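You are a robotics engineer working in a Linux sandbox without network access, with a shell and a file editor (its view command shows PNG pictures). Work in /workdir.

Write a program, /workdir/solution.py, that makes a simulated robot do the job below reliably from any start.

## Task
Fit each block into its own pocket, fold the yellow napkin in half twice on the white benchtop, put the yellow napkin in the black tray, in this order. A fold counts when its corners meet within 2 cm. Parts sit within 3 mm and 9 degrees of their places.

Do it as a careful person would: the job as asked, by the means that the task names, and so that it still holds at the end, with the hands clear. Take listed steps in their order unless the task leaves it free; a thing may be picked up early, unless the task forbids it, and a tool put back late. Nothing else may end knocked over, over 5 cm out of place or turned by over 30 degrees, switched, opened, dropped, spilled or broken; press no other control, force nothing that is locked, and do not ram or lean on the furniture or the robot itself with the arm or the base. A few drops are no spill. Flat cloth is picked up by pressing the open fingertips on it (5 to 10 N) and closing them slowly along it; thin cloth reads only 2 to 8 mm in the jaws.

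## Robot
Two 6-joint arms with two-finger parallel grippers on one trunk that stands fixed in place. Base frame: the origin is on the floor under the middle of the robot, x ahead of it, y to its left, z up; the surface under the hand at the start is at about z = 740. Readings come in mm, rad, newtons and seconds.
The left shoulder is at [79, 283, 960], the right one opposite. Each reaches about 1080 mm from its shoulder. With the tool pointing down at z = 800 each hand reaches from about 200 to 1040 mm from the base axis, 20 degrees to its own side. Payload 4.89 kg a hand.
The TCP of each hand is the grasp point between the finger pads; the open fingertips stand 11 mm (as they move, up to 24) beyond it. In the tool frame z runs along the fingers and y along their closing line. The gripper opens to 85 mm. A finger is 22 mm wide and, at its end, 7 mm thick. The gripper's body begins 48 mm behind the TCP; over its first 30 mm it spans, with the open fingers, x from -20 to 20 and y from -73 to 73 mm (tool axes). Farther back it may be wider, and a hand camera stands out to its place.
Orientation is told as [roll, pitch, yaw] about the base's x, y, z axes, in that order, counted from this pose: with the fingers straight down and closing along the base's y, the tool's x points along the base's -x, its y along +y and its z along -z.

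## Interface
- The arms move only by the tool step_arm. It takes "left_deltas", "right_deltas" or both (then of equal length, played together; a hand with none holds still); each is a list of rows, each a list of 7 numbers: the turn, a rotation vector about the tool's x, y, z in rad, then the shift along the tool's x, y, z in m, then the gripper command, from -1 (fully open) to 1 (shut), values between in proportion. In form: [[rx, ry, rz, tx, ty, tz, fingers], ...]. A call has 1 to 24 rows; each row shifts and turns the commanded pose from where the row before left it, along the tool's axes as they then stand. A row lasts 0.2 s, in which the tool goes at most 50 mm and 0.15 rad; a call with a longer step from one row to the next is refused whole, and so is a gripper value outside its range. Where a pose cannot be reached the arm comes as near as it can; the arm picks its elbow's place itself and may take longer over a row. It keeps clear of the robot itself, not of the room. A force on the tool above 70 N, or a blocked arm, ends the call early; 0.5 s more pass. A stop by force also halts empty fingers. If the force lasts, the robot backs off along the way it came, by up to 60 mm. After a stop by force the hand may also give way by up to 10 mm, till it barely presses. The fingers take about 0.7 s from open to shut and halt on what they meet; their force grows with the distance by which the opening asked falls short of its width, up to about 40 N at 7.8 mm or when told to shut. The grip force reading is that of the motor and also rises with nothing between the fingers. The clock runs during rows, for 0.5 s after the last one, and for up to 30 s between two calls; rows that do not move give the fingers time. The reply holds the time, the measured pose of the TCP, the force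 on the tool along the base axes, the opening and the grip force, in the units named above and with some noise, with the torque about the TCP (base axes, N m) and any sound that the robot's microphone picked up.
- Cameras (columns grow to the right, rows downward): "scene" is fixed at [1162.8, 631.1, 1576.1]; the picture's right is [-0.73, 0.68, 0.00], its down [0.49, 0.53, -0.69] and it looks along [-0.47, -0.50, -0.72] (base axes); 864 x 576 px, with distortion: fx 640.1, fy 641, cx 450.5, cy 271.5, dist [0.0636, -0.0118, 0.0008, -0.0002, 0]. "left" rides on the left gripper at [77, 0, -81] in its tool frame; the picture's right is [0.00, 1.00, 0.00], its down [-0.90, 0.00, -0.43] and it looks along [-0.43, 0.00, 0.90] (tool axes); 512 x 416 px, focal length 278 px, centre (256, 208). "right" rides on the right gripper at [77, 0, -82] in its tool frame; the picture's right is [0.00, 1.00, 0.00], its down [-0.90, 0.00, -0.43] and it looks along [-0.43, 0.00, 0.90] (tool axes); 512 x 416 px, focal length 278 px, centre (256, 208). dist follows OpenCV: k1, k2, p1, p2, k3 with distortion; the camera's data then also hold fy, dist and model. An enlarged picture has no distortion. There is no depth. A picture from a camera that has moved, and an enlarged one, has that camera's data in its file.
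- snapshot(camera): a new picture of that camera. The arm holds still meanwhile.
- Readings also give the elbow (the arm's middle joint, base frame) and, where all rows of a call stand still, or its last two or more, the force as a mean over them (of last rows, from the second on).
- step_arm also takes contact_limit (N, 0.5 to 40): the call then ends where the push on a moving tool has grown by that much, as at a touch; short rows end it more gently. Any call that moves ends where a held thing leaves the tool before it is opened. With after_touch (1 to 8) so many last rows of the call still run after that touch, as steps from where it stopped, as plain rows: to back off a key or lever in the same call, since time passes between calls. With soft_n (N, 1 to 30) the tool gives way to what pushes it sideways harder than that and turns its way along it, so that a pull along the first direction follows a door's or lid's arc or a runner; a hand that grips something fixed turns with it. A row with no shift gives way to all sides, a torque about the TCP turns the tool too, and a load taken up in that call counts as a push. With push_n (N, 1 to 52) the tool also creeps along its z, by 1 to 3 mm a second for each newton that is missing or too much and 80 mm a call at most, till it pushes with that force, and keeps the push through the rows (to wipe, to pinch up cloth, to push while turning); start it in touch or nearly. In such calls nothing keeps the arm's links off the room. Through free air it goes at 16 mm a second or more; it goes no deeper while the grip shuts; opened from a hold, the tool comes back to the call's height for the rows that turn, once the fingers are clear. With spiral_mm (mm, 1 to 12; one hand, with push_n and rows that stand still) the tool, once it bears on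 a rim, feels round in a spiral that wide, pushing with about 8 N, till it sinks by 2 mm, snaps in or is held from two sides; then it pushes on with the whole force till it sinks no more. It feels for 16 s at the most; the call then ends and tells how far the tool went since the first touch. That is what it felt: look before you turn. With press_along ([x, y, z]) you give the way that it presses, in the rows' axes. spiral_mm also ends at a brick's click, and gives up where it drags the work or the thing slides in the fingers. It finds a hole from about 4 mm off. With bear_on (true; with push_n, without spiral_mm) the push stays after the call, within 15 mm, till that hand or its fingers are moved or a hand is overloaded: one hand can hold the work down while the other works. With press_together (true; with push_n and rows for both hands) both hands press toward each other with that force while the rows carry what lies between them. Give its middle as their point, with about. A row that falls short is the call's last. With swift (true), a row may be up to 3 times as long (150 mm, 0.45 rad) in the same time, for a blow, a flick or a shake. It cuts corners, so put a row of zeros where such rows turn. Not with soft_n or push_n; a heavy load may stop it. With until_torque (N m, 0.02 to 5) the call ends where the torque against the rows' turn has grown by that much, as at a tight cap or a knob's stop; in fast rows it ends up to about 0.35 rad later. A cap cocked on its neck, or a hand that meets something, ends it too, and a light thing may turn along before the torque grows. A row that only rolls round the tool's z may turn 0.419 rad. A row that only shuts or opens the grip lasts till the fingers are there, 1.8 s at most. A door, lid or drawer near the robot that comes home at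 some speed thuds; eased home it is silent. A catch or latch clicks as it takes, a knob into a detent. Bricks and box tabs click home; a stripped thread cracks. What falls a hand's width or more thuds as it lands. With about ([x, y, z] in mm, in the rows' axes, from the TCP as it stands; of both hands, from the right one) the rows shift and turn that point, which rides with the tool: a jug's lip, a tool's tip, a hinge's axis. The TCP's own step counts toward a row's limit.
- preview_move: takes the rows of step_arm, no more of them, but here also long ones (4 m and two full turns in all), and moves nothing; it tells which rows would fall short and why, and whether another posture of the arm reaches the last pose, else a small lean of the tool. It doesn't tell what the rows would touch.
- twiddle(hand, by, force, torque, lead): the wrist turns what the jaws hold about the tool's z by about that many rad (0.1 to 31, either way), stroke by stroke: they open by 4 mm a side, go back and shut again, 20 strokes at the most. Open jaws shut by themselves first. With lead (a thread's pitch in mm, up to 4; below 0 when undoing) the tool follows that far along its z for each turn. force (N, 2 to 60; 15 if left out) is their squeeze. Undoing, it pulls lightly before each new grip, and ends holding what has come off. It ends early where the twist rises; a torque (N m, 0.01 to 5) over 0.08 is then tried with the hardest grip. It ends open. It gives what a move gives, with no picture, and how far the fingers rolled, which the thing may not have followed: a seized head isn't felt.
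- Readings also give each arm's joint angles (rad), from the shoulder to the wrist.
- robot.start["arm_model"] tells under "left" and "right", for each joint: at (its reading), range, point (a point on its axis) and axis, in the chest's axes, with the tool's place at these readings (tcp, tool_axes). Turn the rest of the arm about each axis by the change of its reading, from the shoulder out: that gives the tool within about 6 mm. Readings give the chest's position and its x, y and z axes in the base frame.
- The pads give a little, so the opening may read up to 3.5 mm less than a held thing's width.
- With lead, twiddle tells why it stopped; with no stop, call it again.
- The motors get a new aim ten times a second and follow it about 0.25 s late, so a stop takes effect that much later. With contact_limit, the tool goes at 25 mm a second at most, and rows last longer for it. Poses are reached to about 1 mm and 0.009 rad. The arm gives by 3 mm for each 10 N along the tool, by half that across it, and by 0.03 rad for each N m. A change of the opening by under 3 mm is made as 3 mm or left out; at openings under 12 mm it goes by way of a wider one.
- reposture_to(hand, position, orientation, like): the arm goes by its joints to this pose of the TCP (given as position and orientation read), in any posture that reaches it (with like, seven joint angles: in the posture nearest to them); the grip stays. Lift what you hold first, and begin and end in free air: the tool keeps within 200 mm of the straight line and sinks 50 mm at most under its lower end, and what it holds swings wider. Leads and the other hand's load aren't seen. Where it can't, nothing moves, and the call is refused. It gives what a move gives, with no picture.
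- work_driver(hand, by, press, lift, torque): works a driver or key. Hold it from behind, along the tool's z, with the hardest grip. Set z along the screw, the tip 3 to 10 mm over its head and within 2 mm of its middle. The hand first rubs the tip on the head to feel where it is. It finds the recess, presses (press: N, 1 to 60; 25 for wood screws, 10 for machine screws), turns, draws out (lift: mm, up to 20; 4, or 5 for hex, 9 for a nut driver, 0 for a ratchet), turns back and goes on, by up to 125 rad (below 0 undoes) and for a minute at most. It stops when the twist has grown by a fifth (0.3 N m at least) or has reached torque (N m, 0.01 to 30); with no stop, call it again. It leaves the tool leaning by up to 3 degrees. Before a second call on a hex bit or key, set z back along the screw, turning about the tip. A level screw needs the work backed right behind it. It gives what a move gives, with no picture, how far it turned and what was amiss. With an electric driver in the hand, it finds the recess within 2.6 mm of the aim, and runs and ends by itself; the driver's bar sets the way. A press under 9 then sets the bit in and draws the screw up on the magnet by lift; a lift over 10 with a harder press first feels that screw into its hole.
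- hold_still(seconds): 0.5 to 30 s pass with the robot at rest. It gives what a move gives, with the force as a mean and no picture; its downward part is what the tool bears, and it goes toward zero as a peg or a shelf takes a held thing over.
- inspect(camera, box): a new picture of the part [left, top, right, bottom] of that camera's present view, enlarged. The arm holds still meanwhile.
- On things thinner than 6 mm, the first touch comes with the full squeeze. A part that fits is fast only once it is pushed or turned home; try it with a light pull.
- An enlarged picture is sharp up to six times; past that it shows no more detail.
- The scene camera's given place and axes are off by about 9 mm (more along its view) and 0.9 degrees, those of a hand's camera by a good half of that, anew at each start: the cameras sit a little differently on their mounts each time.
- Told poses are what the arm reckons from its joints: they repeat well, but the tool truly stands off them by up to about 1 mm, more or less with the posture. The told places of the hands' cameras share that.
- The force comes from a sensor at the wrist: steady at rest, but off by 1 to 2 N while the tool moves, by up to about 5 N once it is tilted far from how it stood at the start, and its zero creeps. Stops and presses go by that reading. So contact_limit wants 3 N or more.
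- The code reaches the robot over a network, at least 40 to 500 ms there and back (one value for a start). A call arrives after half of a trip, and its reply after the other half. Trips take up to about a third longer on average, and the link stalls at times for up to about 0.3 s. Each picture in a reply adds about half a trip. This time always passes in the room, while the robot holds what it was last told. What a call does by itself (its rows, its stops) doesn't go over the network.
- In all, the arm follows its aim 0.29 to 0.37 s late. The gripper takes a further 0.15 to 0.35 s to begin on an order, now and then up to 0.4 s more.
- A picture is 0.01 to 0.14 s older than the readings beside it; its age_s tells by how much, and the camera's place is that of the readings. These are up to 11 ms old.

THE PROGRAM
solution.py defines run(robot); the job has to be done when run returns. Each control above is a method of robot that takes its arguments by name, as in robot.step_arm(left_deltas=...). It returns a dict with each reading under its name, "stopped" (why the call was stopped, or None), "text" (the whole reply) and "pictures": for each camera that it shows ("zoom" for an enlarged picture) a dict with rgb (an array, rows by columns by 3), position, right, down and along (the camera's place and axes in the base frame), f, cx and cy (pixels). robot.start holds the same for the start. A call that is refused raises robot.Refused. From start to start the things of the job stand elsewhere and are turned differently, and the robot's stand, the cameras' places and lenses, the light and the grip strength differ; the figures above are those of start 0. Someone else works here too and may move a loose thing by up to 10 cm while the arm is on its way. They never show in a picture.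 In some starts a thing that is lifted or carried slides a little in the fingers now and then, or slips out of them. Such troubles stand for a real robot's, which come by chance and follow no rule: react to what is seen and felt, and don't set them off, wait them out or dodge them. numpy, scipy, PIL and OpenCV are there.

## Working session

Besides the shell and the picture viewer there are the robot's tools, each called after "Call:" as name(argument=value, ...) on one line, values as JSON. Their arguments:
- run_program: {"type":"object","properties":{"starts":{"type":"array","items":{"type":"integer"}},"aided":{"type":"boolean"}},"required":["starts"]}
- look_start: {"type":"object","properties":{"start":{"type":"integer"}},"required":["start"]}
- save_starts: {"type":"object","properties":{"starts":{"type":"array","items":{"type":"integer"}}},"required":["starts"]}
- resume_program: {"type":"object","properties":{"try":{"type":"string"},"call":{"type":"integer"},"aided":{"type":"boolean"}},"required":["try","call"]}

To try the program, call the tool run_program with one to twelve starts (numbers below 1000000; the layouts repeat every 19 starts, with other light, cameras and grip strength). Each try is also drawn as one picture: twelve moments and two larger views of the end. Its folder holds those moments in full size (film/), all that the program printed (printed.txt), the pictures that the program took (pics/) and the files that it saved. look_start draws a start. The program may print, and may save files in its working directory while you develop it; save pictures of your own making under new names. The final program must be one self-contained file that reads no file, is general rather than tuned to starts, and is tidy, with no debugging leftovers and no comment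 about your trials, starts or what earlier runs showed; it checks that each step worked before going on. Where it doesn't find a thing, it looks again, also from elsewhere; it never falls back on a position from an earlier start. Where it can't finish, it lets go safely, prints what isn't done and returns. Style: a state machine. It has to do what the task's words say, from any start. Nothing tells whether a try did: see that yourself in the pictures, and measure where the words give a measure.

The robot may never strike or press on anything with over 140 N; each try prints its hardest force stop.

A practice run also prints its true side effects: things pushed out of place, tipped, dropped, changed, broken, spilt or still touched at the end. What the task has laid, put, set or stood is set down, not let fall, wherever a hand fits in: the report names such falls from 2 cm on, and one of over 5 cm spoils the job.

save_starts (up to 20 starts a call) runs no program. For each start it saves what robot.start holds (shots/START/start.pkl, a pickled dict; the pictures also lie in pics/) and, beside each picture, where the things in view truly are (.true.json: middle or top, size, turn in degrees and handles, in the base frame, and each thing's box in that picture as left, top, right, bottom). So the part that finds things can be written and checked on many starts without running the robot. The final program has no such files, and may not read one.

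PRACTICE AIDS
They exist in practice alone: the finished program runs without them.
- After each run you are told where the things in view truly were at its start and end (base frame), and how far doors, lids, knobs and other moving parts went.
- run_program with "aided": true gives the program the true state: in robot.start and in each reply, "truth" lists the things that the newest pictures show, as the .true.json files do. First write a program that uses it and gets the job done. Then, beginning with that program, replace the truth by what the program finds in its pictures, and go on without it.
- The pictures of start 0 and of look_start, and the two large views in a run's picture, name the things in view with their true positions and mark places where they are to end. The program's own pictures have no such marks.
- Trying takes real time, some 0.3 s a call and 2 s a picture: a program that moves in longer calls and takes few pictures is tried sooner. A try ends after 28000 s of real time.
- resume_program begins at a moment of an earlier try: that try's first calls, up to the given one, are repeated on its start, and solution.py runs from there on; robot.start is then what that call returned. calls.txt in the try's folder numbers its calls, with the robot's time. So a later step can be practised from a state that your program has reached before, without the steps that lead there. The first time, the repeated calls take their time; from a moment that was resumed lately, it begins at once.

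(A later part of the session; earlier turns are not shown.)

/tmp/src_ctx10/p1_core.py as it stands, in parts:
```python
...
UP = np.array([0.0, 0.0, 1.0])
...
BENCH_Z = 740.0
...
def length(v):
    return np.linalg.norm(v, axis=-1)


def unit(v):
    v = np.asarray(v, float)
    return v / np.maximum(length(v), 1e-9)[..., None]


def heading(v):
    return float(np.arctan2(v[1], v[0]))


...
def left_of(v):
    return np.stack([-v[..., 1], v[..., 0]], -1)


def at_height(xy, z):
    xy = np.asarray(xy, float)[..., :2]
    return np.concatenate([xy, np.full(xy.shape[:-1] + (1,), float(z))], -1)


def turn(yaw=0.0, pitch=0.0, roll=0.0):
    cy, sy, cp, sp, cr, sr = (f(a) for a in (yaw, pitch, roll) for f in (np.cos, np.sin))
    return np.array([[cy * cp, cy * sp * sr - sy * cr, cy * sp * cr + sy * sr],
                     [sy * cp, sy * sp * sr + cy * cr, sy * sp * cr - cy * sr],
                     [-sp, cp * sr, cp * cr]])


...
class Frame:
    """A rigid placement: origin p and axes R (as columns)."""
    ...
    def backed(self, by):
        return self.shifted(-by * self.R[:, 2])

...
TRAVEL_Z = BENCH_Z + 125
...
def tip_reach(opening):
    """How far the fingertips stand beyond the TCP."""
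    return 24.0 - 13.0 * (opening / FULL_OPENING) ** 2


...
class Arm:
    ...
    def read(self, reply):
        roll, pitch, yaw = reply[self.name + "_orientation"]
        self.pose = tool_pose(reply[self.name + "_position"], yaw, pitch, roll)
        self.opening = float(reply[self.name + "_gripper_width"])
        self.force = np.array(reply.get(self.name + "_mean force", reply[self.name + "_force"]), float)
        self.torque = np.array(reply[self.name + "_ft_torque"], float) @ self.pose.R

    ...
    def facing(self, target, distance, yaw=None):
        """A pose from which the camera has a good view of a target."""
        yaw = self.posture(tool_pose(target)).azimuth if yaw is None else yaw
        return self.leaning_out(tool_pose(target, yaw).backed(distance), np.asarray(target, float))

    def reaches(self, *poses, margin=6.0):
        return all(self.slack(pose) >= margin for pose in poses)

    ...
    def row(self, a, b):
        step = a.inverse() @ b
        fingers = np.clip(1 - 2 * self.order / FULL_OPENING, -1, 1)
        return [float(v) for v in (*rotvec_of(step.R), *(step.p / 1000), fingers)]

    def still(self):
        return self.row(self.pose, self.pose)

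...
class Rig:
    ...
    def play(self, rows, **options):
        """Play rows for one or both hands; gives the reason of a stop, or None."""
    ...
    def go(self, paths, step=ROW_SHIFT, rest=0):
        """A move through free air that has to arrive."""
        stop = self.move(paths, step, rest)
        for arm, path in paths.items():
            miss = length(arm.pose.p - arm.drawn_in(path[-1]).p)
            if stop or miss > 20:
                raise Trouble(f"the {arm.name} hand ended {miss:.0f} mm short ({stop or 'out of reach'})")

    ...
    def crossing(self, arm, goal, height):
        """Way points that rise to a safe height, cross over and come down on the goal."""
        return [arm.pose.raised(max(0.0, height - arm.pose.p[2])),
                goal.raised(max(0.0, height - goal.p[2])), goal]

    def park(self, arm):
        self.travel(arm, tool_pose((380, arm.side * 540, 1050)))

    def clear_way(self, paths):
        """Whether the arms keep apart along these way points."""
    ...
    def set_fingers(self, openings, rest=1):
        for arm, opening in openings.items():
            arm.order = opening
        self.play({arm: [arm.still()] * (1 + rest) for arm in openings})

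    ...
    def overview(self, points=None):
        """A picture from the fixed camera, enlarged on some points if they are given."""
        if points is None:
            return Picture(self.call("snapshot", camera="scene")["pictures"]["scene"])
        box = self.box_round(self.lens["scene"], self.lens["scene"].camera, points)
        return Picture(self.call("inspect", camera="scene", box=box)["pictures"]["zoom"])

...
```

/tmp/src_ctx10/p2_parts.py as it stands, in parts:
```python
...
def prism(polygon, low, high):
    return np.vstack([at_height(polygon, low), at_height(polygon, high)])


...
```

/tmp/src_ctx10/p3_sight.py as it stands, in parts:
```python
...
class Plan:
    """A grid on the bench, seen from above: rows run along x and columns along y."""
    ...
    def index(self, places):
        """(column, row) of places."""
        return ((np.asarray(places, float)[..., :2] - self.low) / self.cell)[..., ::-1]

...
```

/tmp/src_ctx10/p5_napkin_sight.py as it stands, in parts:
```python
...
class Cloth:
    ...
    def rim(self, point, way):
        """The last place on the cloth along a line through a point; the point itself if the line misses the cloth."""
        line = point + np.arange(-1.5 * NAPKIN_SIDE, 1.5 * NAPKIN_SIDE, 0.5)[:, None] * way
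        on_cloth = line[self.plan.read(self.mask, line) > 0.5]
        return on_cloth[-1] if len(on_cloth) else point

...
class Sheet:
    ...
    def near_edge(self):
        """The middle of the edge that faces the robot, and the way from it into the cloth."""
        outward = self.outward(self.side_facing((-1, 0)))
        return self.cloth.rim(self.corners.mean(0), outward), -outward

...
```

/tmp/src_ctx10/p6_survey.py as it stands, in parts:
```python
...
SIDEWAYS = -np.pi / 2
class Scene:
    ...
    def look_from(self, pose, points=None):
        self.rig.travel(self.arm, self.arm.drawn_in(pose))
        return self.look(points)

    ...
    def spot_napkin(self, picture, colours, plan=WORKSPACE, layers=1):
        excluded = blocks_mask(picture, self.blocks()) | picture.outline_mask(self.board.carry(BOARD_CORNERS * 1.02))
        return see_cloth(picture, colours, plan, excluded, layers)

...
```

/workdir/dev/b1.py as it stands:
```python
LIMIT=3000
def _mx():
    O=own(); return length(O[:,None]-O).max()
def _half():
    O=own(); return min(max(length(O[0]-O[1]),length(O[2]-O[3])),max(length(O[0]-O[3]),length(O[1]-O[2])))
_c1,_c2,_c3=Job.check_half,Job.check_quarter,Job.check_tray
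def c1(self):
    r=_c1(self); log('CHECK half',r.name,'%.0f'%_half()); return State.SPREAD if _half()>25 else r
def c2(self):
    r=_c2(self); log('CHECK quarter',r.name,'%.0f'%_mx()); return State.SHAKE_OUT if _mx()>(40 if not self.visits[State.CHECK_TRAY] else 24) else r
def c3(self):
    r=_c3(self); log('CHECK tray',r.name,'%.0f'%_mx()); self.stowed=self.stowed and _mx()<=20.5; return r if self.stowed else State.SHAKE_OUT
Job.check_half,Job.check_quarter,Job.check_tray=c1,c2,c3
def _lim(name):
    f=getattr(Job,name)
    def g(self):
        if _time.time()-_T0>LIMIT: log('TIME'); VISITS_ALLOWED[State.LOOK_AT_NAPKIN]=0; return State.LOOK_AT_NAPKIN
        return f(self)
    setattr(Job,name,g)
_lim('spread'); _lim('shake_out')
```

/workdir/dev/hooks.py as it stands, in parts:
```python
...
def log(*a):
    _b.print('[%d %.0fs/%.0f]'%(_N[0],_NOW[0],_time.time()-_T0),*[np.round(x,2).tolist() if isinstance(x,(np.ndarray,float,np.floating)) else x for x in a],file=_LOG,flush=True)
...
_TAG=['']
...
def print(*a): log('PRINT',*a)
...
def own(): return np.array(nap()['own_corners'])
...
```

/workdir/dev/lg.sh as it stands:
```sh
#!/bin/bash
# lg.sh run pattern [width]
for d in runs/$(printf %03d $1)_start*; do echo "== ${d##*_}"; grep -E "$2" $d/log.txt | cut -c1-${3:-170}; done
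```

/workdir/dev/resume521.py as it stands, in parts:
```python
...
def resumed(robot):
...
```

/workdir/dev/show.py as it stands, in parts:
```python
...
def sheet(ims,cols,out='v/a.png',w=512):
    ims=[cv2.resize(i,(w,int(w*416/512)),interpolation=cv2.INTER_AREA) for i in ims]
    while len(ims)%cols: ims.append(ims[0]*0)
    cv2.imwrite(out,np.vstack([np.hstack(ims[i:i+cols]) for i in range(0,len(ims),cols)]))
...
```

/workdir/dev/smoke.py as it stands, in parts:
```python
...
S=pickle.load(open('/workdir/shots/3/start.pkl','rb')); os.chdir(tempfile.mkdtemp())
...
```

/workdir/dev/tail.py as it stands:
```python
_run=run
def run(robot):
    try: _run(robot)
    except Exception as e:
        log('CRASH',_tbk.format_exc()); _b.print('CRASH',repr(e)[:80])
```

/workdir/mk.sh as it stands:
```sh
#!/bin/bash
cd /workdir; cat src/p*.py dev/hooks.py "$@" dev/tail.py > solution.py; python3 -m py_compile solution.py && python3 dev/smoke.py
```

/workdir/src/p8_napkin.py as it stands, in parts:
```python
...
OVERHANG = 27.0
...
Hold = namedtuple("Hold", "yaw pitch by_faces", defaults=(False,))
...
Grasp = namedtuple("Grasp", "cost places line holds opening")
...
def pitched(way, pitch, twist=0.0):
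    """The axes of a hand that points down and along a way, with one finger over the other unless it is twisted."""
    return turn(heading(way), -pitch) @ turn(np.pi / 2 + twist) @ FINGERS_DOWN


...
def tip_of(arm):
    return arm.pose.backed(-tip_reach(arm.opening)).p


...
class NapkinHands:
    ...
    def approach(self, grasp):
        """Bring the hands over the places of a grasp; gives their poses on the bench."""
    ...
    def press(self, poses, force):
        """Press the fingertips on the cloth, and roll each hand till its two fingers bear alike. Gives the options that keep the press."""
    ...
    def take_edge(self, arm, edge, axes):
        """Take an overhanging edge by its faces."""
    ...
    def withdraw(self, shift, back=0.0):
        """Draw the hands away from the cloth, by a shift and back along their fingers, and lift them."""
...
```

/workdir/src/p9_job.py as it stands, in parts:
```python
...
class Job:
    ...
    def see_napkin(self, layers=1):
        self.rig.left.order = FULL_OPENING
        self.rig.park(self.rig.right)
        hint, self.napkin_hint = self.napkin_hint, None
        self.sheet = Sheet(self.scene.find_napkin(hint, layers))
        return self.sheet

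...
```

```bash
cd /workdir
cat > dev/seq.py <<'E'
import sys,glob,re
for f in sorted(glob.glob('runs/%03d_start*/log.txt'%int(sys.argv[1]))):
    out=[];t0=None;last=''
    for l in open(f):
        m=re.match(r'\[(\d+) (\d+)s/(\d+)\] (\w+) ?(.*)',l)
        if not m: continue
        n,t,w,k,r=m.groups()
        if k=='STATE':
            s=r.split()[0]
            if s=='look_at_napkin' and t0 is None: t0=w; out.append('@%sm'%(int(w)//60))
            c={'spread':'SP','smooth':'s','shake_out':'SH','fold_once':'F1','fold_twice':'F2','stow':'ST','make_room':'room'}.get(s)
            if c: out.append(c)
        if k=='CLOTH' and t0:
            a=r.split()[1][1:4]
            if out[-1]!=a: out.append(a)
        if k=='CHECK': out.append('<%s>'%r.split()[-1])
        if k=='PRINT' and t0 and out[-1]!='!': out.append('!')
    print(f.split('_start')[1].split('/')[0],' '.join(out)[:420],'@%dm'%(int(w)//60))
E
python3 dev/seq.py 75; python3 dev/sh.py 6 260 75_57,75_58,75_63,75_67,75_69 f_fold_twice,g_fold_twice,h_fold_twice,b_pat
```

```text
57 @6m .26 room .26 SP .81 SP .76 s .87 s .92 s .94 s .96 s F1 .48 <9> F2 .27 <138> SH .45 SP .34 SP .69 SP .7 SP .8 SP .78 s ! .77 s ! .77 s ! .77 s ! .77 s ! .77 s ! .77 s ! .77 s SP .78 s ! .78 s ! .78 s ! .78 s ! .78 s ! .78 s ! .78 s ! .78 s ! @51m
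58 @6m .24 SP .47 SP .77 s .86 s .91 s .92 s .94 s F1 .47 <9> F2 .25 <51> SH .25 SP .28 SP .64 SP .65 SP .71 SP .68 SP .73 SP .69 ! @51m
59 @12m .27 room .27 SP ! .66 SP .72 SP .7 SP .8 SP .68 SP .73 SP .76 SP .8 s .87 s .85 s .85 s .85 s .85 s .86 s .86 s SP .76 s ! .75 s .81 s ! .81 s ! .81 s .89 s .91 s .94 s F1 .48 <16> F2 .24 <21> ST .24 .25 <18> ! @65m
61 @10m .28 SP .28 SP .28 SP .36 SP .39 SH .25 SP .54 SP .71 SP .75 s .81 s .88 s .92 s SP .82 s .92 s .95 s .96 s F1 .48 <6> F2 .24 <19> ST .24 .25 <17> ! @64m
62 @13m .26 SP .32 SP .4 SP .69 SP .78 s .88 s .9 s .91 s .91 s .91 s .95 s F1 SP .87 s .94 s .94 s .96 s F1 SP .82 s .93 s .94 s .96 s F1 SP .75 s .88 s .88 s .88 s .88 s .88 s .88 s .87 s ! @52m
63 @8m .24 room .24 SP .67 SP .73 s .91 s .86 s .85 s .84 s .83 s .82 s .81 s SP .8 SP .81 s .93 s .95 s .97 s F1 .48 <3> F2 .27 <149> SH ! .39 SP .64 SP .74 s .81 s .91 s .93 s .94 s .93 s .92 s .91 s ! @53m
65 @7m .26 SP .58 SP .32 SP .47 SP .55 SH .4 SP .69 SP .76 SP .8 SP .44 SP .55 SP .82 s ! @45m
67 @9m .27 room .27 SP .91 s .93 s .94 s .96 s F1 .48 <3> F2 .35 <256> SH .29 SP .37 SP .34 SP .54 SP .76 SP .84 s .93 s .94 s F1 .48 <7> F2 ! .41 <7> ! @53m
69 @9m .26 SP .61 SP ! .61 SP .81 s .81 s .81 s .81 s .8 s .8 s .8 s .8 s SP .77 s .92 s .94 s F1 .48 <18> F2 .26 <62> SH .47 SP .65 SP .75 s .86 s .89 s .91 s .92 s .92 s .92 s .91 s ! @55m
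70 @8m .27 room .27 SP .26 SP .24 SP .52 SP .79 s .79 s .79 s .79 s .79 s .79 s .79 s .78 s SP .74 SP .89 s .92 s .93 s F1 .47 <8> F2 .22 <27> ! @50m
71 @8m .28 SP .85 s .87 s .87 s .88 s .88 s .88 s .9 s .9 s SP .75 s .77 s .83 s .87 s .93 s .94 s F1 .47 <10> F2 .23 <28> ST .23 ST .23 .24 <32> SH .29 SP .28 SP ! .21 ! @53m
73 @7m .28 SP .31 SP .51 SP .84 s .83 s .85 s .86 s .86 s .86 s .86 s .86 s SP .78 SP .75 SP .77 s .92 s .95 s .96 s F1 .48 <11> F2 .23 <19> ST .23 .24 <16> ! @48m
```

View /workdir/v/a.png

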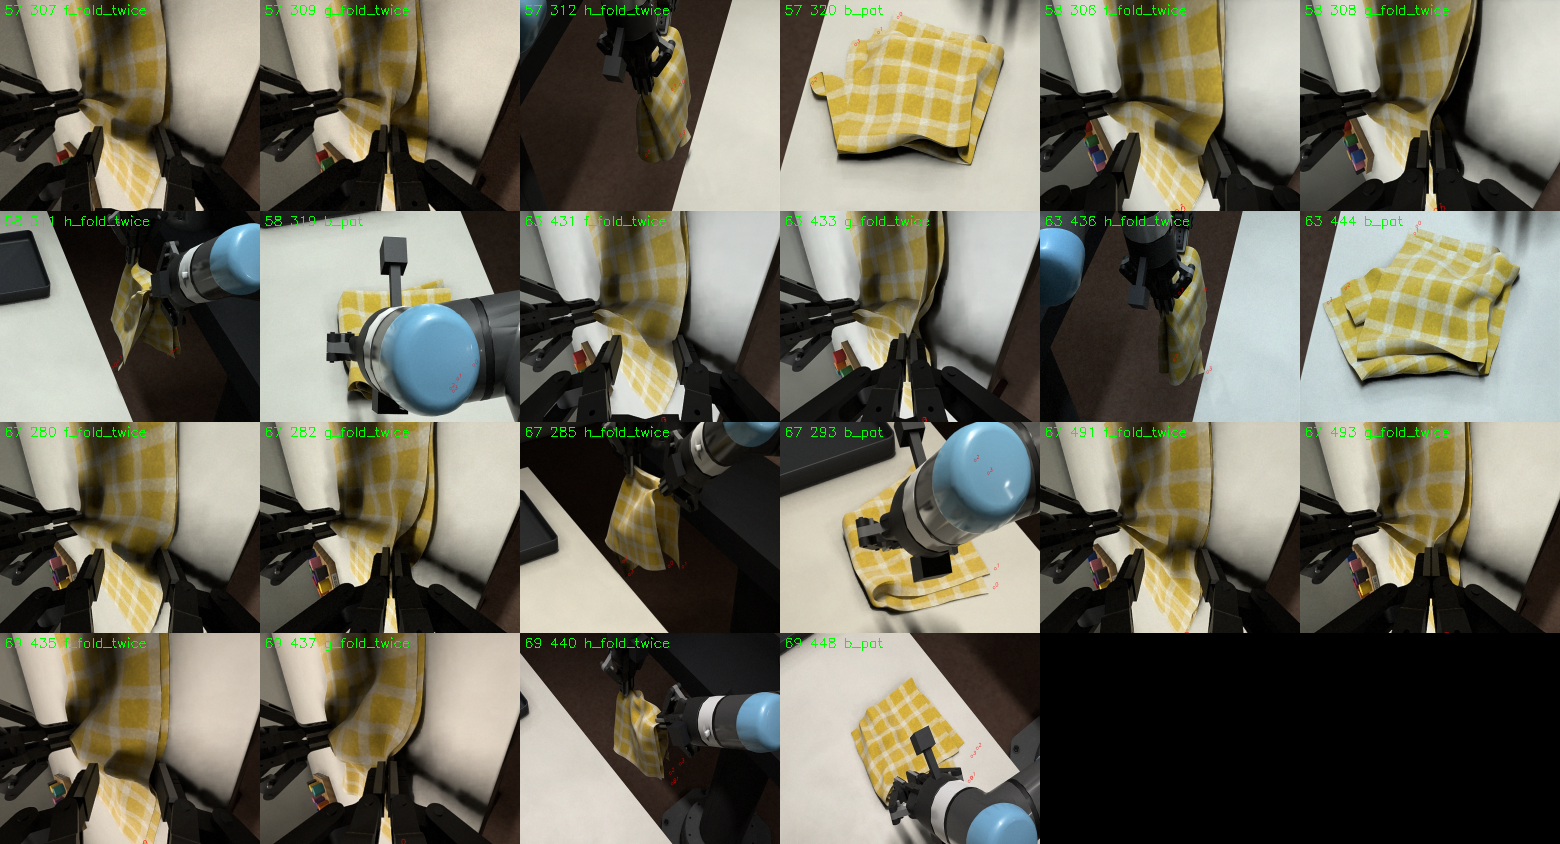

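```bash
cd /workdir
sed -n '/^class Arm/,$p' src/p1_core.py
```

```text
class Arm:
    """One arm: its reach, its readings and its camera's mount."""

    def __init__(self, name, start):
        model = start["arm_model"][name]
        points = np.array(model["point"], float)
        axes = np.array(model["axis"], float)
        tcp = np.array(model["tcp"], float)
        across = unit(axes[1])

        def in_plane(v):
            return float(length(v - (v @ across) * across))

        self.name = name
        self.side = 1 if name == "left" else -1
        self.base = np.array(start["chest position"], float) + at_height(points[0], points[1][2])
        self.upper, self.fore = in_plane(points[3] - points[1]), in_plane(points[4] - points[3])
        self.span = self.upper + self.fore
        self.offset = abs(float((tcp - points[0]) @ across))
        self.wrist = abs(float((points[6] - points[5]) @ axes[5]))
        self.hand_length = abs(float((tcp - points[5]) @ axes[6]))
        self.twist_limit = float(model["range"][6][1])
        self.read(start)
        self.order = self.opening
        self.mount = self.pose.inverse() @ Picture(start["pictures"][name]).told
        self.fix = Frame([0, 0, 0])

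    def read(self, reply):
        roll, pitch, yaw = reply[self.name + "_orientation"]
        self.pose = tool_pose(reply[self.name + "_position"], yaw, pitch, roll)
        self.opening = float(reply[self.name + "_gripper_width"])
        self.force = np.array(reply.get(self.name + "_mean force", reply[self.name + "_force"]), float)
        self.torque = np.array(reply[self.name + "_ft_torque"], float) @ self.pose.R

    def posture(self, pose):
        """The arm plane's azimuth, the stretch from shoulder to wrist, the last joint's angle, the
        fingers' part across the arm plane and the place of the middle wrist joint."""
        z = pose.R[:, 2]
        w = pose.p - self.hand_length * z - self.base
        azimuth = heading(w) + self.side * np.arcsin(min(1.0, self.offset / max(np.hypot(w[0], w[1]), 1.0)))
        c, s = np.cos(azimuth), np.sin(azimuth)
        u = unit([-z[2] * c, -z[2] * s, z[0] * c + z[1] * s])
        w = w - self.wrist * u
        twist = -wrap(np.pi - np.arctan2(u @ pose.R[:, 1], u @ pose.R[:, 0]))
        return Posture(azimuth, np.hypot(w[0] * c + w[1] * s, w[2]), twist, z[1] * c - z[0] * s, self.base + w)

    def slack(self, pose):
        """How much farther the arm could stretch; below zero where the pose is out of reach."""
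        posture = self.posture(pose)
        if abs(posture.twist) > self.twist_limit - 0.04 or abs(posture.across) > 0.9 or posture.stretch < 150:
            return -1000.0
        return self.span - posture.stretch

    def bulk(self, pose):
        """Balls (x, y, z, radius) that enclose the hand, the wrist and the forearm."""
        posture = self.posture(pose)
        out = at_height(towards(posture.azimuth), 0)
        root = posture.wrist + self.side * self.offset * np.cross(UP, out)
        rise = np.arctan2((root - self.base)[2], (root - self.base) @ out)
        rise += np.arccos(np.clip((self.upper ** 2 + posture.stretch ** 2 - self.fore ** 2)
                                  / (2 * self.upper * posture.stretch), -1, 1))
        elbow = self.base + self.upper * (np.cos(rise) * out + np.sin(rise) * UP)
        joints = [pose.backed(self.hand_length).p, posture.wrist, root, elbow]
        links = np.vstack([np.linspace(a, b, n) for a, b, n in zip(joints, joints[1:], (3, 4, 9))])
        return np.vstack([np.c_[pose.carry(HAND_BALLS[:, :3]), HAND_BALLS[:, 3]], np.c_[links, np.repeat((56, 74), (8, 8))]])

    def ground_room(self, pose):
        """How far the wrist and the forearm keep above the things on the bench."""
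        links = self.bulk(pose)[len(HAND_BALLS):]
        return float((links[:, 2] - links[:, 3]).min() - BENCH_Z - 50)

    def leaning_out(self, pose, pivot):
        """The pose, leant about a point toward the shoulder as little as it takes to reach it."""
        axis = np.cross(at_height(towards(self.posture(pose).azimuth), 0), UP)
        for lean in np.arange(0, 1.3, 0.05):
            leant = Frame(pivot, spin(lean * axis)) @ pose.shifted(-pivot)
            if self.posture(leant).stretch < self.span - 15:
                break
        return leant

    def facing(self, target, distance, yaw=None):
        """A pose from which the camera has a good view of a target."""
        yaw = self.posture(tool_pose(target)).azimuth if yaw is None else yaw
        return self.leaning_out(tool_pose(target, yaw).backed(distance), np.asarray(target, float))

    def reaches(self, *poses, margin=6.0):
        return all(self.slack(pose) >= margin for pose in poses)

    def angles(self, pose):
        """Yaw, pitch and roll, with the yaw counted so that the wrist never winds past its stop."""
        posture, angles = self.posture(pose), tool_angles(pose)
        angles[0] = posture.azimuth + posture.twist + wrap(angles[0] - posture.azimuth - posture.twist)
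        return angles

    def drawn_in(self, pose):
        """The pose, drawn toward the shoulder as far as it takes to reach it."""
        inward = at_height(unit((self.base - pose.p)[:2]), 0)
        for _ in range(60):
            excess = self.posture(pose).stretch - self.span + 5
            if excess <= 0:
                break
            pose = pose.shifted(inward * max(excess, 1.0))
        return pose

    def between(self, a, b, fractions):
        first, last = self.angles(a), self.angles(b)
        return [self.drawn_in(tool_pose(a.p + (b.p - a.p) * t, *(first + (last - first) * t)))
                for t in fractions]

    def rows_needed(self, a, b, step):
        return max(length(b.p - a.p) / step, length(self.angles(b) - self.angles(a)) / ROW_TURN)

    def row(self, a, b):
        step = a.inverse() @ b
        fingers = np.clip(1 - 2 * self.order / FULL_OPENING, -1, 1)
        return [float(v) for v in (*rotvec_of(step.R), *(step.p / 1000), fingers)]

    def still(self):
        return self.row(self.pose, self.pose)

    def hand_mask(self, picture):
        """Where this hand's own fingers show in its camera's picture."""
        mask = np.zeros(picture.rgb.shape[:2], bool)
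        for x, y, z in hand_boxes(self.opening)[4:]:
            grown = [(min(r) - 1.5, max(r) + 1.5) for r in (x, y, z)]
            mask |= picture.outline_mask(picture.tool.carry(box_corners(*grown)))
        for x, y, z in [((-20, 20), (-75, 75), (-70, -36))]:
            mask |= picture.outline_mask(picture.tool.carry(box_corners(x, y, z)))
        return mask


class Rig:
    """The robot's controls, in terms of poses and pictures."""

    def __init__(self, robot):
        self.robot = robot
        self.left, self.right = self.arms = [Arm(name, robot.start) for name in ("left", "right")]
        self.lens = {name: Picture(data) for name, data in robot.start["pictures"].items()}
        self.reply = robot.start

    def other(self, arm):
        return self.right if arm is self.left else self.left

    def arm_gap(self, poses):
        """The room between the two arms, with one or both at the given poses."""
        a, b = (arm.bulk(poses.get(arm, arm.pose)) for arm in self.arms)
        return float((length(a[:, None, :3] - b[:, :3]) - a[:, None, 3] - b[:, 3]).min())

    def call(self, control, **arguments):
        try:
            reply = getattr(self.robot, control)(**arguments)
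        except self.robot.Refused as refusal:
            raise Trouble(f"{control} was refused: {refusal}") from None
        if "left_position" in reply:
            self.reply = reply
            for arm in self.arms:
                arm.read(reply)
        return reply

    def play(self, rows, **options):
        """Play rows for one or both hands; gives the reason of a stop, or None."""
        for first in range(0, len(next(iter(rows.values()))), 24):
            part = {arm.name + "_deltas": own[first:first + 24] for arm, own in rows.items()}
            reply = self.call("step_arm", **part, **options)
            if reply["stopped"]:
                return reply["stopped"]
        return None

    def plan_rows(self, paths, step):
        """Rows through each hand's way points; the hands pass their way points together."""
        here = {arm: arm.pose for arm in paths}
        rows = {arm: [] for arm in paths}
        steps = np.broadcast_to(step, len(next(iter(paths.values()))))
        for goals, step in zip(zip(*paths.values()), steps):
            legs = dict(zip(paths, goals))
            count = max(1, int(np.ceil(max(a.rows_needed(here[a], g, step) for a, g in legs.items()))))
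            for _ in range(30):
                fractions = np.arange(1, count + 1) / count
                poses = {a: [here[a]] + a.between(here[a], g, fractions) for a, g in legs.items()}
                new = {a: [a.row(p, q) for p, q in zip(own, own[1:])] for a, own in poses.items()}
                every = np.vstack(list(new.values()))
                if length(every[:, :3]).max() < 0.149 and length(every[:, 3:6]).max() < 0.0495:
                    break
                count += 1 + count // 5
            for arm in paths:
                rows[arm] += new[arm]
                here[arm] = poses[arm][-1]
        return rows

    def move(self, paths, step=ROW_SHIFT, rest=0, **options):
        """Move through way points at `step` mm a row; gives the reason of a stop, or None."""
        rows = self.plan_rows(paths, step)
        return self.play({arm: own + [arm.still()] * rest for arm, own in rows.items()}, **options)

    def go(self, paths, step=ROW_SHIFT, rest=0):
        """A move through free air that has to arrive."""
        stop = self.move(paths, step, rest)
        for arm, path in paths.items():
            miss = length(arm.pose.p - arm.drawn_in(path[-1]).p)
            if stop or miss > 20:
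                raise Trouble(f"the {arm.name} hand ended {miss:.0f} mm short ({stop or 'out of reach'})")

    def allows(self, arm, path):
        """Whether a hand can go through some way points without meeting the robot itself."""
        if not arm.reaches(*path):
            return False
        poses = [arm.pose]
        for goal in path:
            poses += arm.between(poses[-1], goal, (1 / 3, 2 / 3, 1))
        rows = [arm.row(a, b) for a, b in zip(poses, poses[1:])]
        return "fall short" not in self.call("preview_move", **{arm.name + "_deltas": rows})["text"]

    def crossing(self, arm, goal, height):
        """Way points that rise to a safe height, cross over and come down on the goal."""
        return [arm.pose.raised(max(0.0, height - arm.pose.p[2])),
                goal.raised(max(0.0, height - goal.p[2])), goal]

    def park(self, arm):
        self.travel(arm, tool_pose((380, arm.side * 540, 1050)))

    def clear_way(self, paths):
        """Whether the arms keep apart along these way points."""
        here = {arm: arm.pose for arm in paths}
        for goals in zip(*paths.values()):
            legs = {arm: arm.between(here[arm], goal, (0.25, 0.5, 0.75, 1)) for arm, goal in zip(paths, goals)}
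            if any(self.arm_gap(dict(zip(legs, poses))) < 5 for poses in zip(*legs.values())):
                return False
            here = dict(zip(paths, goals))
        return True

    def travel(self, arm, goal, height=TRAVEL_Z):
        """Take one hand to a pose over everything on the bench; the other one makes way if it has to."""
        path = self.crossing(arm, goal, height)
        if not self.clear_way({arm: path}):
            other = self.other(arm)
            aside = other.pose.shifted((0, other.side * 150, 0))
            self.go({other: self.crossing(other, aside, height)[:2] + [tool_pose((380, other.side * 540, 1050))]})
        self.go({arm: path}, rest=1)

    def travel_both(self, goals, height=TRAVEL_Z):
        paths = {arm: self.crossing(arm, goal, height) for arm, goal in goals.items()}
        if not self.clear_way(paths):
            paths = {arm: self.crossing(arm, goal.shifted((0, arm.side * 120, 0)), height)[:2] + paths[arm][1:]
                     for arm, goal in goals.items()}
        self.go(paths)

    def set_fingers(self, openings, rest=1):
        for arm, opening in openings.items():
            arm.order = opening
        self.play({arm: [arm.still()] * (1 + rest) for arm in openings})

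    def view(self, arm, points=None):
        """A picture from a hand's camera, enlarged on some points if they are given."""
        if points is None:
            data = self.call("snapshot", camera=arm.name)["pictures"][arm.name]
        else:
            box = self.box_round(self.lens[arm.name], arm.pose @ arm.mount @ arm.fix, points)
            data = self.call("inspect", camera=arm.name, box=box)["pictures"]["zoom"]
        picture = Picture(data, arm.fix)
        picture.tool = picture.told @ arm.mount.inverse()
        picture.hand = arm.hand_mask(picture)
        return picture

    def overview(self, points=None):
        """A picture from the fixed camera, enlarged on some points if they are given."""
        if points is None:
            return Picture(self.call("snapshot", camera="scene")["pictures"]["scene"])
        box = self.box_round(self.lens["scene"], self.lens["scene"].camera, points)
        return Picture(self.call("inspect", camera="scene", box=box)["pictures"]["zoom"])

    @staticmethod
    def box_round(lens, camera, points):
        pixels = np.clip(lens.pixels(points, camera), 0, lens.size)
        low, high = pixels.min(0), pixels.max(0)
        half = lens.size * np.clip(((high - low) / lens.size).max(), 1 / 6, 1) / 2
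        middle = np.clip((low + high) / 2, half, lens.size - half)
        return [int(round(v)) for v in (*(middle - half), *(middle + half))]
```

```bash
cd /workdir && cat > dev/c1.py <<'E'
def look(job,tag,c,r=130,z=800):
    t=_TAG[0]; _TAG[0]=tag; job.rig.overview(prism(np.array([np.array(c[:2])-r,np.array(c[:2])+r]),720,z)); _TAG[0]=t
    O=own(); log('MOVE',tag,np.int32(np.round(O)).tolist(),'gap %.0f'%length(O[:,None]-O).max())
def turn_on_bench(H,arm,place,line,goal,angle,opening=80):
    pressing=H.press(H.approach(Grasp(0.0,{arm:place},line,{arm:Hold(0.0,0.0)},opening)),9)
    shift,first=at_height(goal-place,0),arm.pose
    count=int(max(length(shift)/8,abs(angle)/0.09))+2
    poses=[Frame(first.p+t*shift,turn(t*angle)@first.R) for t in np.linspace(0,1,count)]
    H.rig.play({arm:[arm.row(a,b) for a,b in zip(poses,poses[1:])]+[arm.still()]},**pressing); H.withdraw(20*UP)
def run(robot):
    job=resumed(robot); H,rig=job.napkin_hands,job.rig; job.napkin_hint=np.array([700,-220.]); job.tray_shift=-36; front=job.scene.front
    L,R=rig.arms; _TAG[0]='check_half'; sheet=job.see_napkin(2); _TAG[0]='fold_twice'
    edge,inward=sheet.near_edge(); c=sheet.corners.mean(0); a0=heading(inward)
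    goal=np.array([front-OVERHANG+167,c[1]+DY]); rig.park(L)
    turn_on_bench(H,R,c,a0,goal,-np.pi/2-a0); look(job,'t1',goal,200)
    job.napkin_hint=goal; sheet=job.see_napkin(2); edge,inward=sheet.near_edge(); far=sheet.cloth.rim(edge,inward); log('MOVE edge',edge,far,inward); rig.park(L)
    axes=pitched(inward,0.85); H.take_edge(R,edge,axes); look(job,'t2',goal,200)
    base=Frame(at_height(far,BENCH_Z),turn(heading(inward)))
    def at(run,h,p): return base@Frame((run,0,h),pitched(np.array([1.0,0]),p)).backed(tip_reach(0))
    last=next(p for p in (-0.7,-0.6,-0.5,-0.4,-0.3) if R.reaches(at(-DEPTH,20,p),at(-DEPTH,20,p).backed(30),margin=10)); log('MOVE pitch',last)
    rig.go({R:[at(-295,60,0.7),at(-240,115,0.35),at(-168,135,0)]},step=12,rest=1); look(job,'t3',goal,200,900)
    rig.go({R:[at(-105,110,0.4*last),at(-55,60,0.8*last),at(-DEPTH,20,last)]},step=10,rest=1); look(job,'t4',far-(70,0),140)
    rig.set_fingers({R:18}); H.withdraw(0*UP,back=30); rig.park(R); look(job,'t5',far-(80,0),130)
    job.napkin_hint=far-(85,0); _TAG[0]='check_quarter'; job.see_napkin(4); after(job)
def after(job): pass
DY=0; DEPTH=24
E
./mk.sh dev/resume521.py dev/c1.py
```

```text
smoke ok
```

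Call:
resume_program(try="049_start15", call=386, aided=true)

```text
start 15: the program ran to its end; ended at 814 s after 33 calls; force stops 0; side effects: kit napkin is still touched; picture: runs/076_start15/film.png
truly, at the start (base frame, mm): block board middle [955.0, 77.0, 750.0], turned 40.0 degrees; square block middle [925.0, 253.0, 761.0], turned 166.0 degrees; round block middle [708.0, 32.0, 761.0], turned -103.0 degrees; hexagonal block middle [652.0, -49.0, 761.0], turned -45.0 degrees; triangular block middle [817.0, 362.0, 761.0], turned 133.0 degrees; oblong block middle [677.0, 112.0, 761.0], turned -30.0 degrees; half-round block middle [810.0, 13.0, 761.0], turned -86.0 degrees; pentagonal block middle [741.0, 303.0, 761.0], turned 18.0 degrees; oval block middle [792.0, 108.0, 761.0], turned -159.0 degrees; trapezoid block middle [647.0, 395.0, 761.0], turned -75.0 degrees; yellow napkin middle [818.0, -199.0, 760.0], its own corners [[808.0, -108.0, 741.0], [742.0, -179.0, 741.0], [819.0, -292.0, 741.0], [905.0, -139.0, 741.0]], 27% lying open; white benchtop top [925.0, -150.0, 740.0], turned -90.0 degrees; kit tray top [770.0, -485.0, 744.0], turned -90.0 degrees; black tray middle [770.0, -485.0, 755.0], turned -90.0 degrees
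truly, at the end (base frame, mm): block board middle [955.0, 77.0, 750.0], turned 40.0 degrees; square block middle [877.0, 84.0, 768.0], turned 129.0 degrees; round block middle [919.0, 119.0, 768.0], turned -95.0 degrees; hexagonal block middle [962.0, 155.0, 768.0], turned -21.0 degrees; triangular block middle [910.0, 37.0, 768.0], turned 160.0 degrees; oblong block middle [955.0, 77.0, 768.0], turned 39.0 degrees; half-round block middle [997.0, 114.0, 768.0], turned 40.0 degrees; pentagonal block middle [948.0, 0.0, 768.0], turned -33.0 degrees; oval block middle [990.0, 34.0, 768.0], turned -141.0 degrees; trapezoid block middle [1034.0, 69.0, 768.0], turned 40.0 degrees; yellow napkin middle [712.0, -212.0, 743.0], its own corners [[868.0, -126.0, 741.0], [867.0, -121.0, 748.0], [543.0, -156.0, 749.0], [539.0, -152.0, 740.0]], 49% lying open; white benchtop top [925.0, -150.0, 740.0], turned -90.0 degrees; kit tray top [771.0, -520.0, 744.0], turned -90.0 degrees; black tray middle [771.0, -520.0, 755.0], turned -90.0 degrees
CRASH StopIteration()
```

```bash
cd /workdir; dev/lg.sh 76 'GAPS|MOVE|PRINT|FACES|CRASH|CLOTH' 200; python3 dev/sh.py 4 380 76_15 t1,g_fold_twice,t2,t3,t4,t5
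```

```text
== start15
[6 762s/10] CLOTH area 0.47 sides [163, 334, 163, 330] misfit 5 hems [(337, 2), (327, 2), (160, 2), (152, 2)]
[6 762s/10] GAPS check_half [9, 331, 333, 330, 332, 7] MAX 333 
[18 788s/51] MOVE t1 [[868, -126, 741], [867, -121, 748], [546, -152, 732], [547, -146, 723]] gap 323
[22 796s/58] CLOTH area 0.46 sides [162, 330, 162, 319] misfit 4 hems [(322, 2), (197, 1), (162, 2), (157, 1)]
[22 796s/58] MOVE edge [553.04, -227.33] [878.7, -203.98] [1.0, 0.07]
[27 813s/77] FACES right 1.9 pitch 0.85
[29 813s/79] MOVE t2 [[868, -126, 741], [867, -121, 748], [543, -156, 749], [539, -152, 740]] gap 330
[29 813s/79] CRASH Traceback (most recent call last):
    last=next(p for p in (-0.7,-0.6,-0.5,-0.4,-0.3) if R.reaches(at(-DEPTH,20,p),at(-DEPTH,20,p).backed(30),margin=10)); log('MOVE pitch',last)
```

View /workdir/v/a.png

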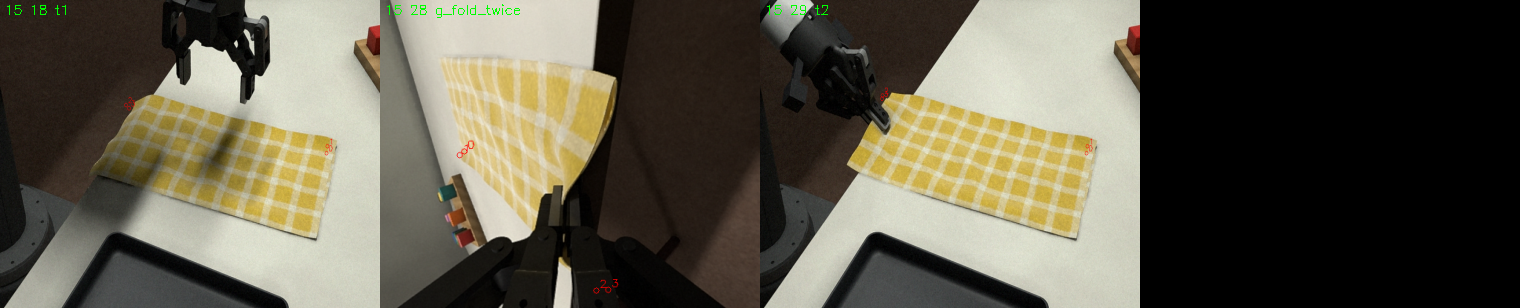

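```bash
cd /workdir && sed -n '/def find_napkin/,/^    def [a-z]*_[a-z]*(self):$/p' src/p6_survey.py | head -40; grep -n "def obstacles" -A12 src/p6_survey.py; grep -n "^class Plan" -A32 src/p1_core.py | grep -n "def \|\"\"\""
```

```text
    def find_napkin(self, hint=None, layers=1):
        """See the whole napkin from above, and the tray too if it shows."""
        def spot(picture, colours):
            self.tray = self.spot_tray(picture, colours) or self.tray
            return self.spot_napkin(picture, colours)

        if hint is None:
            hint = getattr(self.napkin or self.hint(self.spot_napkin), "middle", None)
        rough = self.search("the napkin", spot, hint, SIDEWAYS)
        for distance, yaw, ahead in ((430, SIDEWAYS, 50), (500, SIDEWAYS, 90), (470, 0.0, 70), (520, -0.8, 70), (None, 0, 0)):
            if rough.whole:
                box = prism(rough.outline + 30 * unit(rough.outline - rough.middle), BENCH_Z, BENCH_Z + 30)
                reach = np.ptp(rough.outline, axis=0) / 2 + 40
                cloth = self.spot_napkin(*self.look(box), Plan(rough.middle - reach, rough.middle + reach, 1.25), layers)
                if cloth and cloth.whole:
                    self.napkin = cloth
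                    return cloth
            if distance:
                target = at_height(rough.middle - ahead * towards(yaw), BENCH_Z)
                rough = spot(*self.look_from(self.arm.facing(target, distance, yaw))) or rough
        raise Trouble("part of the napkin stays hidden")
19:    def obstacles(self, but=None):
20-        """Points on the hard things that stand on the bench."""
21-        points = [frame.carry(BLOCK_POINTS[shape]) for shape, frame in self.blocks(but).items()]
22-        return np.vstack([self.board.carry(BOARD_POINTS), self.tray.carry(TRAY_POINTS), *points])
23-
24-    def napkin_points(self):
25-        return at_height(self.napkin.plan.places[::3, ::3][self.napkin.depth[::3, ::3] > 6], BENCH_Z + 22)
26-
27-    def look(self, points=None):
28-        picture = self.rig.view(self.arm, points)
29-        return picture, Colours(picture, self.tints[self.arm.name])
30-
31-    def look_from(self, pose, points=None):
```

```bash
cd /workdir && sed -n 27,36p src/p6_survey.py; grep -n "def spot_napkin" -A10 src/p6_survey.py; grep -n "^SIDEWAYS" src/*.py; python3 - <<'E'
s=open('dev/c1.py').read()
a=s.index('def turn_on_bench'); 
s=s[:a]+'''def turn_on_bench(H,arm,place,line,legs,opening=80):
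    pressing=H.press(H.approach(Grasp(0.0,{arm:place},line,{arm:Hold(0.0,0.0)},opening)),9)
    first=arm.pose; poses=[first]; here=np.array([*place,0.0])
    for goal in map(np.array,legs):
        count=int(max(length(goal[:2]-here[:2])/8,abs(goal[2]-here[2])/0.09))+2
        poses+=[Frame(first.p+at_height(q[:2]-place,0),turn(q[2])@first.R) for q in np.linspace(here,goal,count)[1:]]; here=goal
    H.rig.play({arm:[arm.row(a,b) for a,b in zip(poses,poses[1:])]+[arm.still()]},**pressing); H.withdraw(20*UP)
def cloth_end(cloth,point,way):
    for _ in range(2):
        across=left_of(way); inside=cloth.rim(point,way)-30*way
        point=(cloth.rim(inside,across)+cloth.rim(inside,-across))/2
        rims=np.array([cloth.rim(point+k*across,way) for k in (-64,-48,-32,32,48,64)])
        way=left_of(unit(rims[:3].mean(0)-rims[3:].mean(0)))
    return rims.mean(0),way
def run(robot):
    job=resumed(robot); H,rig=job.napkin_hands,job.rig; job.napkin_hint=np.array([700,-220.]); job.tray_shift=-36; S=job.scene; front=S.front
    L,R=rig.arms; _TAG[0]='check_half'; sheet=job.see_napkin(2); _TAG[0]='fold_twice'
    edge,inward=sheet.near_edge(); c=sheet.corners.mean(0); a0=heading(inward); long=length(sheet.sides).max()
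    goal=np.array([front-OVERHANG+167,c[1]+DY]); rig.park(L); ang=-np.pi/2-a0-0.06
    turn_on_bench(H,R,c,a0,[(front+190,goal[1],0.5*ang),(front+185,goal[1],ang),(*goal,ang)]); look(job,'t1',goal,200)
    job.napkin_hint=goal; sheet=job.see_napkin(2); _,u=sheet.near_edge(); mid=sheet.corners.mean(0)
    far,fw=cloth_end(sheet.cloth,mid,u); edge,out=cloth_end(sheet.cloth,mid,-u); log('MOVE edge',edge,out,far,fw,long); edge=edge-u*(long-length(far-edge)); rig.park(L)
    axes=pitched(-out,0.85); H.take_edge(R,edge,axes); log('MOVE depth',(tip_of(R)[:2]-edge)@-out)
    def at(end,way,run,h,p): return Frame(at_height(end,BENCH_Z),turn(heading(way)))@Frame((run,0,h),pitched(np.array([1.0,0]),p)).backed(tip_reach(0))
    back=next(d for d in (0,30,60,90,110,130) if R.reaches(at(far,u,-DEPTH-d,20,LAST).backed(30),margin=10) or d==130); log('MOVE back',back)
    rig.go({R:[at(far,u,-305-0.3*back,55,0.7),at(far,u,-258-back,107,0.5)]},step=10,rest=1); look(job,'t2',goal,200,900)
    guess=far-back*u; pose=L.facing(at_height(guess+(-30,50),BENCH_Z),430,SIDEWAYS); log('MOVE clear',rig.clear_way({L:rig.crossing(L,pose,TRAVEL_Z)}))
    cloth=S.spot_napkin(*S.look_from(pose,prism(np.array([guess-(150,130),guess+(80,130)]),740,750)),Plan(guess-(150,130),guess+(80,130),1.25),2)
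    far,fw=cloth_end(cloth,guess-60*u,u); log('MOVE far',far,fw); rig.park(L)
    rig.go({R:[at(far,fw,-215,130,0.25),at(far,fw,-168,135,0)]},step=12,rest=1); look(job,'t3',goal,200,900)
    rig.go({R:[at(far,fw,-105,110,0.4*LAST),at(far,fw,-55,60,0.8*LAST),at(far,fw,-DEPTH,20,LAST)]},step=10,rest=1); look(job,'t4',far-(70,0),140)
    rig.set_fingers({R:18}); H.withdraw(0*UP,back=30); rig.park(R); look(job,'t5',far-(80,0),130)
    job.napkin_hint=far-(85,0); _TAG[0]='check_quarter'; job.see_napkin(4); after(job)
def after(job): pass
DY=0; DEPTH=24; LAST=-0.6
'''
open('dev/c1.py','w').write(s)
E
./mk.sh dev/resume521.py dev/c1.py
```

```text
    def look(self, points=None):
        picture = self.rig.view(self.arm, points)
        return picture, Colours(picture, self.tints[self.arm.name])

    def look_from(self, pose, points=None):
        self.rig.travel(self.arm, self.arm.drawn_in(pose))
        return self.look(points)

    def hint(self, spot):
        picture = self.rig.overview()
178:    def spot_napkin(self, picture, colours, plan=WORKSPACE, layers=1):
179-        excluded = blocks_mask(picture, self.blocks()) | picture.outline_mask(self.board.carry(BOARD_CORNERS * 1.02))
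180-        return see_cloth(picture, colours, plan, excluded, layers)
181-
182-    def find_napkin(self, hint=None, layers=1):
183-        """See the whole napkin from above, and the tray too if it shows."""
184-        def spot(picture, colours):
185-            self.tray = self.spot_tray(picture, colours) or self.tray
186-            return self.spot_napkin(picture, colours)
187-
188-        if hint is None:
src/p6_survey.py:3:SIDEWAYS = -np.pi / 2
smoke ok
```

Call:
resume_program(try="049_start15", call=386, aided=true)

```text
start 15: the program ran to its end; ended at 852 s after 49 calls; force stops 0; side effects: none; picture: runs/077_start15/film.png
truly, at the start (base frame, mm): block board middle [955.0, 77.0, 750.0], turned 40.0 degrees; square block middle [925.0, 253.0, 761.0], turned 166.0 degrees; round block middle [708.0, 32.0, 761.0], turned -103.0 degrees; hexagonal block middle [652.0, -49.0, 761.0], turned -45.0 degrees; triangular block middle [817.0, 362.0, 761.0], turned 133.0 degrees; oblong block middle [677.0, 112.0, 761.0], turned -30.0 degrees; half-round block middle [810.0, 13.0, 761.0], turned -86.0 degrees; pentagonal block middle [741.0, 303.0, 761.0], turned 18.0 degrees; oval block middle [792.0, 108.0, 761.0], turned -159.0 degrees; trapezoid block middle [647.0, 395.0, 761.0], turned -75.0 degrees; yellow napkin middle [818.0, -199.0, 760.0], its own corners [[808.0, -108.0, 741.0], [742.0, -179.0, 741.0], [819.0, -292.0, 741.0], [905.0, -139.0, 741.0]], 27% lying open; white benchtop top [925.0, -150.0, 740.0], turned -90.0 degrees; kit tray top [770.0, -485.0, 744.0], turned -90.0 degrees; black tray middle [770.0, -485.0, 755.0], turned -90.0 degrees
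truly, at the end (base frame, mm): block board middle [955.0, 77.0, 750.0], turned 40.0 degrees; square block middle [877.0, 84.0, 768.0], turned 129.0 degrees; round block middle [919.0, 119.0, 768.0], turned -95.0 degrees; hexagonal block middle [962.0, 155.0, 768.0], turned -21.0 degrees; triangular block middle [910.0, 37.0, 768.0], turned 160.0 degrees; oblong block middle [955.0, 77.0, 768.0], turned 39.0 degrees; half-round block middle [997.0, 114.0, 768.0], turned 40.0 degrees; pentagonal block middle [948.0, 0.0, 768.0], turned -33.0 degrees; oval block middle [990.0, 34.0, 768.0], turned -141.0 degrees; trapezoid block middle [1034.0, 69.0, 768.0], turned 40.0 degrees; yellow napkin middle [702.0, -216.0, 744.0], its own corners [[778.0, -143.0, 741.0], [777.0, -137.0, 747.0], [778.0, -145.0, 746.0], [781.0, -147.0, 751.0]], 26% lying open; white benchtop top [925.0, -150.0, 740.0], turned -90.0 degrees; kit tray top [771.0, -520.0, 744.0], turned -90.0 degrees
```

```bash
cd /workdir; dev/lg.sh 77 'GAPS|MOVE|PRINT|FACES|CRASH|CLOTH' 200; python3 dev/sh.py 4 380 77_15 t1,t2,t3,t4,t5
```

```text
== start15
[6 762s/9] CLOTH area 0.47 sides [163, 333, 163, 331] misfit 4 hems [(337, 2), (327, 2), (160, 2), (155, 2)]
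[6 762s/9] GAPS check_half [9, 331, 333, 330, 332, 7] MAX 333 
[17 789s/54] MOVE t1 [[882, -144, 741], [882, -139, 749], [554, -136, 748], [555, -128, 733]] gap 328
[21 797s/61] CLOTH area 0.46 sides [325, 161, 328, 163] misfit 3 hems [(330, 2), (207, 1), (165, 1), (165, 2)]
[21 797s/61] MOVE edge [553.17, -212.2] [-1.0, 0.01] [881.03, -221.84] [1.0, -0.02] 333.99
[26 815s/80] FACES right 3.0 pitch 0.85
[27 815s/81] MOVE depth 26.27
[27 815s/81] MOVE back 110
[29 818s/94] MOVE t2 [[778, -143, 741], [777, -138, 749], [477, -159, 841], [475, -160, 841]] gap 320
[29 818s/94] MOVE clear True
[31 823s/105] MOVE far [779.11, -221.94] [1.0, -0.0]
[34 831s/127] MOVE t3 [[778, -143, 741], [777, -138, 749], [580, -158, 886], [573, -164, 887]] gap 253
[36 836s/147] MOVE t4 [[778, -143, 741], [777, -138, 749], [782, -155, 748], [782, -153, 756]] gap 18
[40 844s/162] MOVE t5 [[778, -143, 741], [777, -137, 747], [778, -145, 746], [781, -147, 751]] gap 11
[44 851s/168] CLOTH area 0.23 sides [164, 166, 160, 163] misfit 4 hems [(167, 2), (165, 2), (160, 2), (155, 2)]
[44 851s/168] GAPS check_quarter [8, 5, 11, 8, 11, 6] MAX 11 [[-1, 6, 6], [0, -2, 5], [3, -4, 10]]
```

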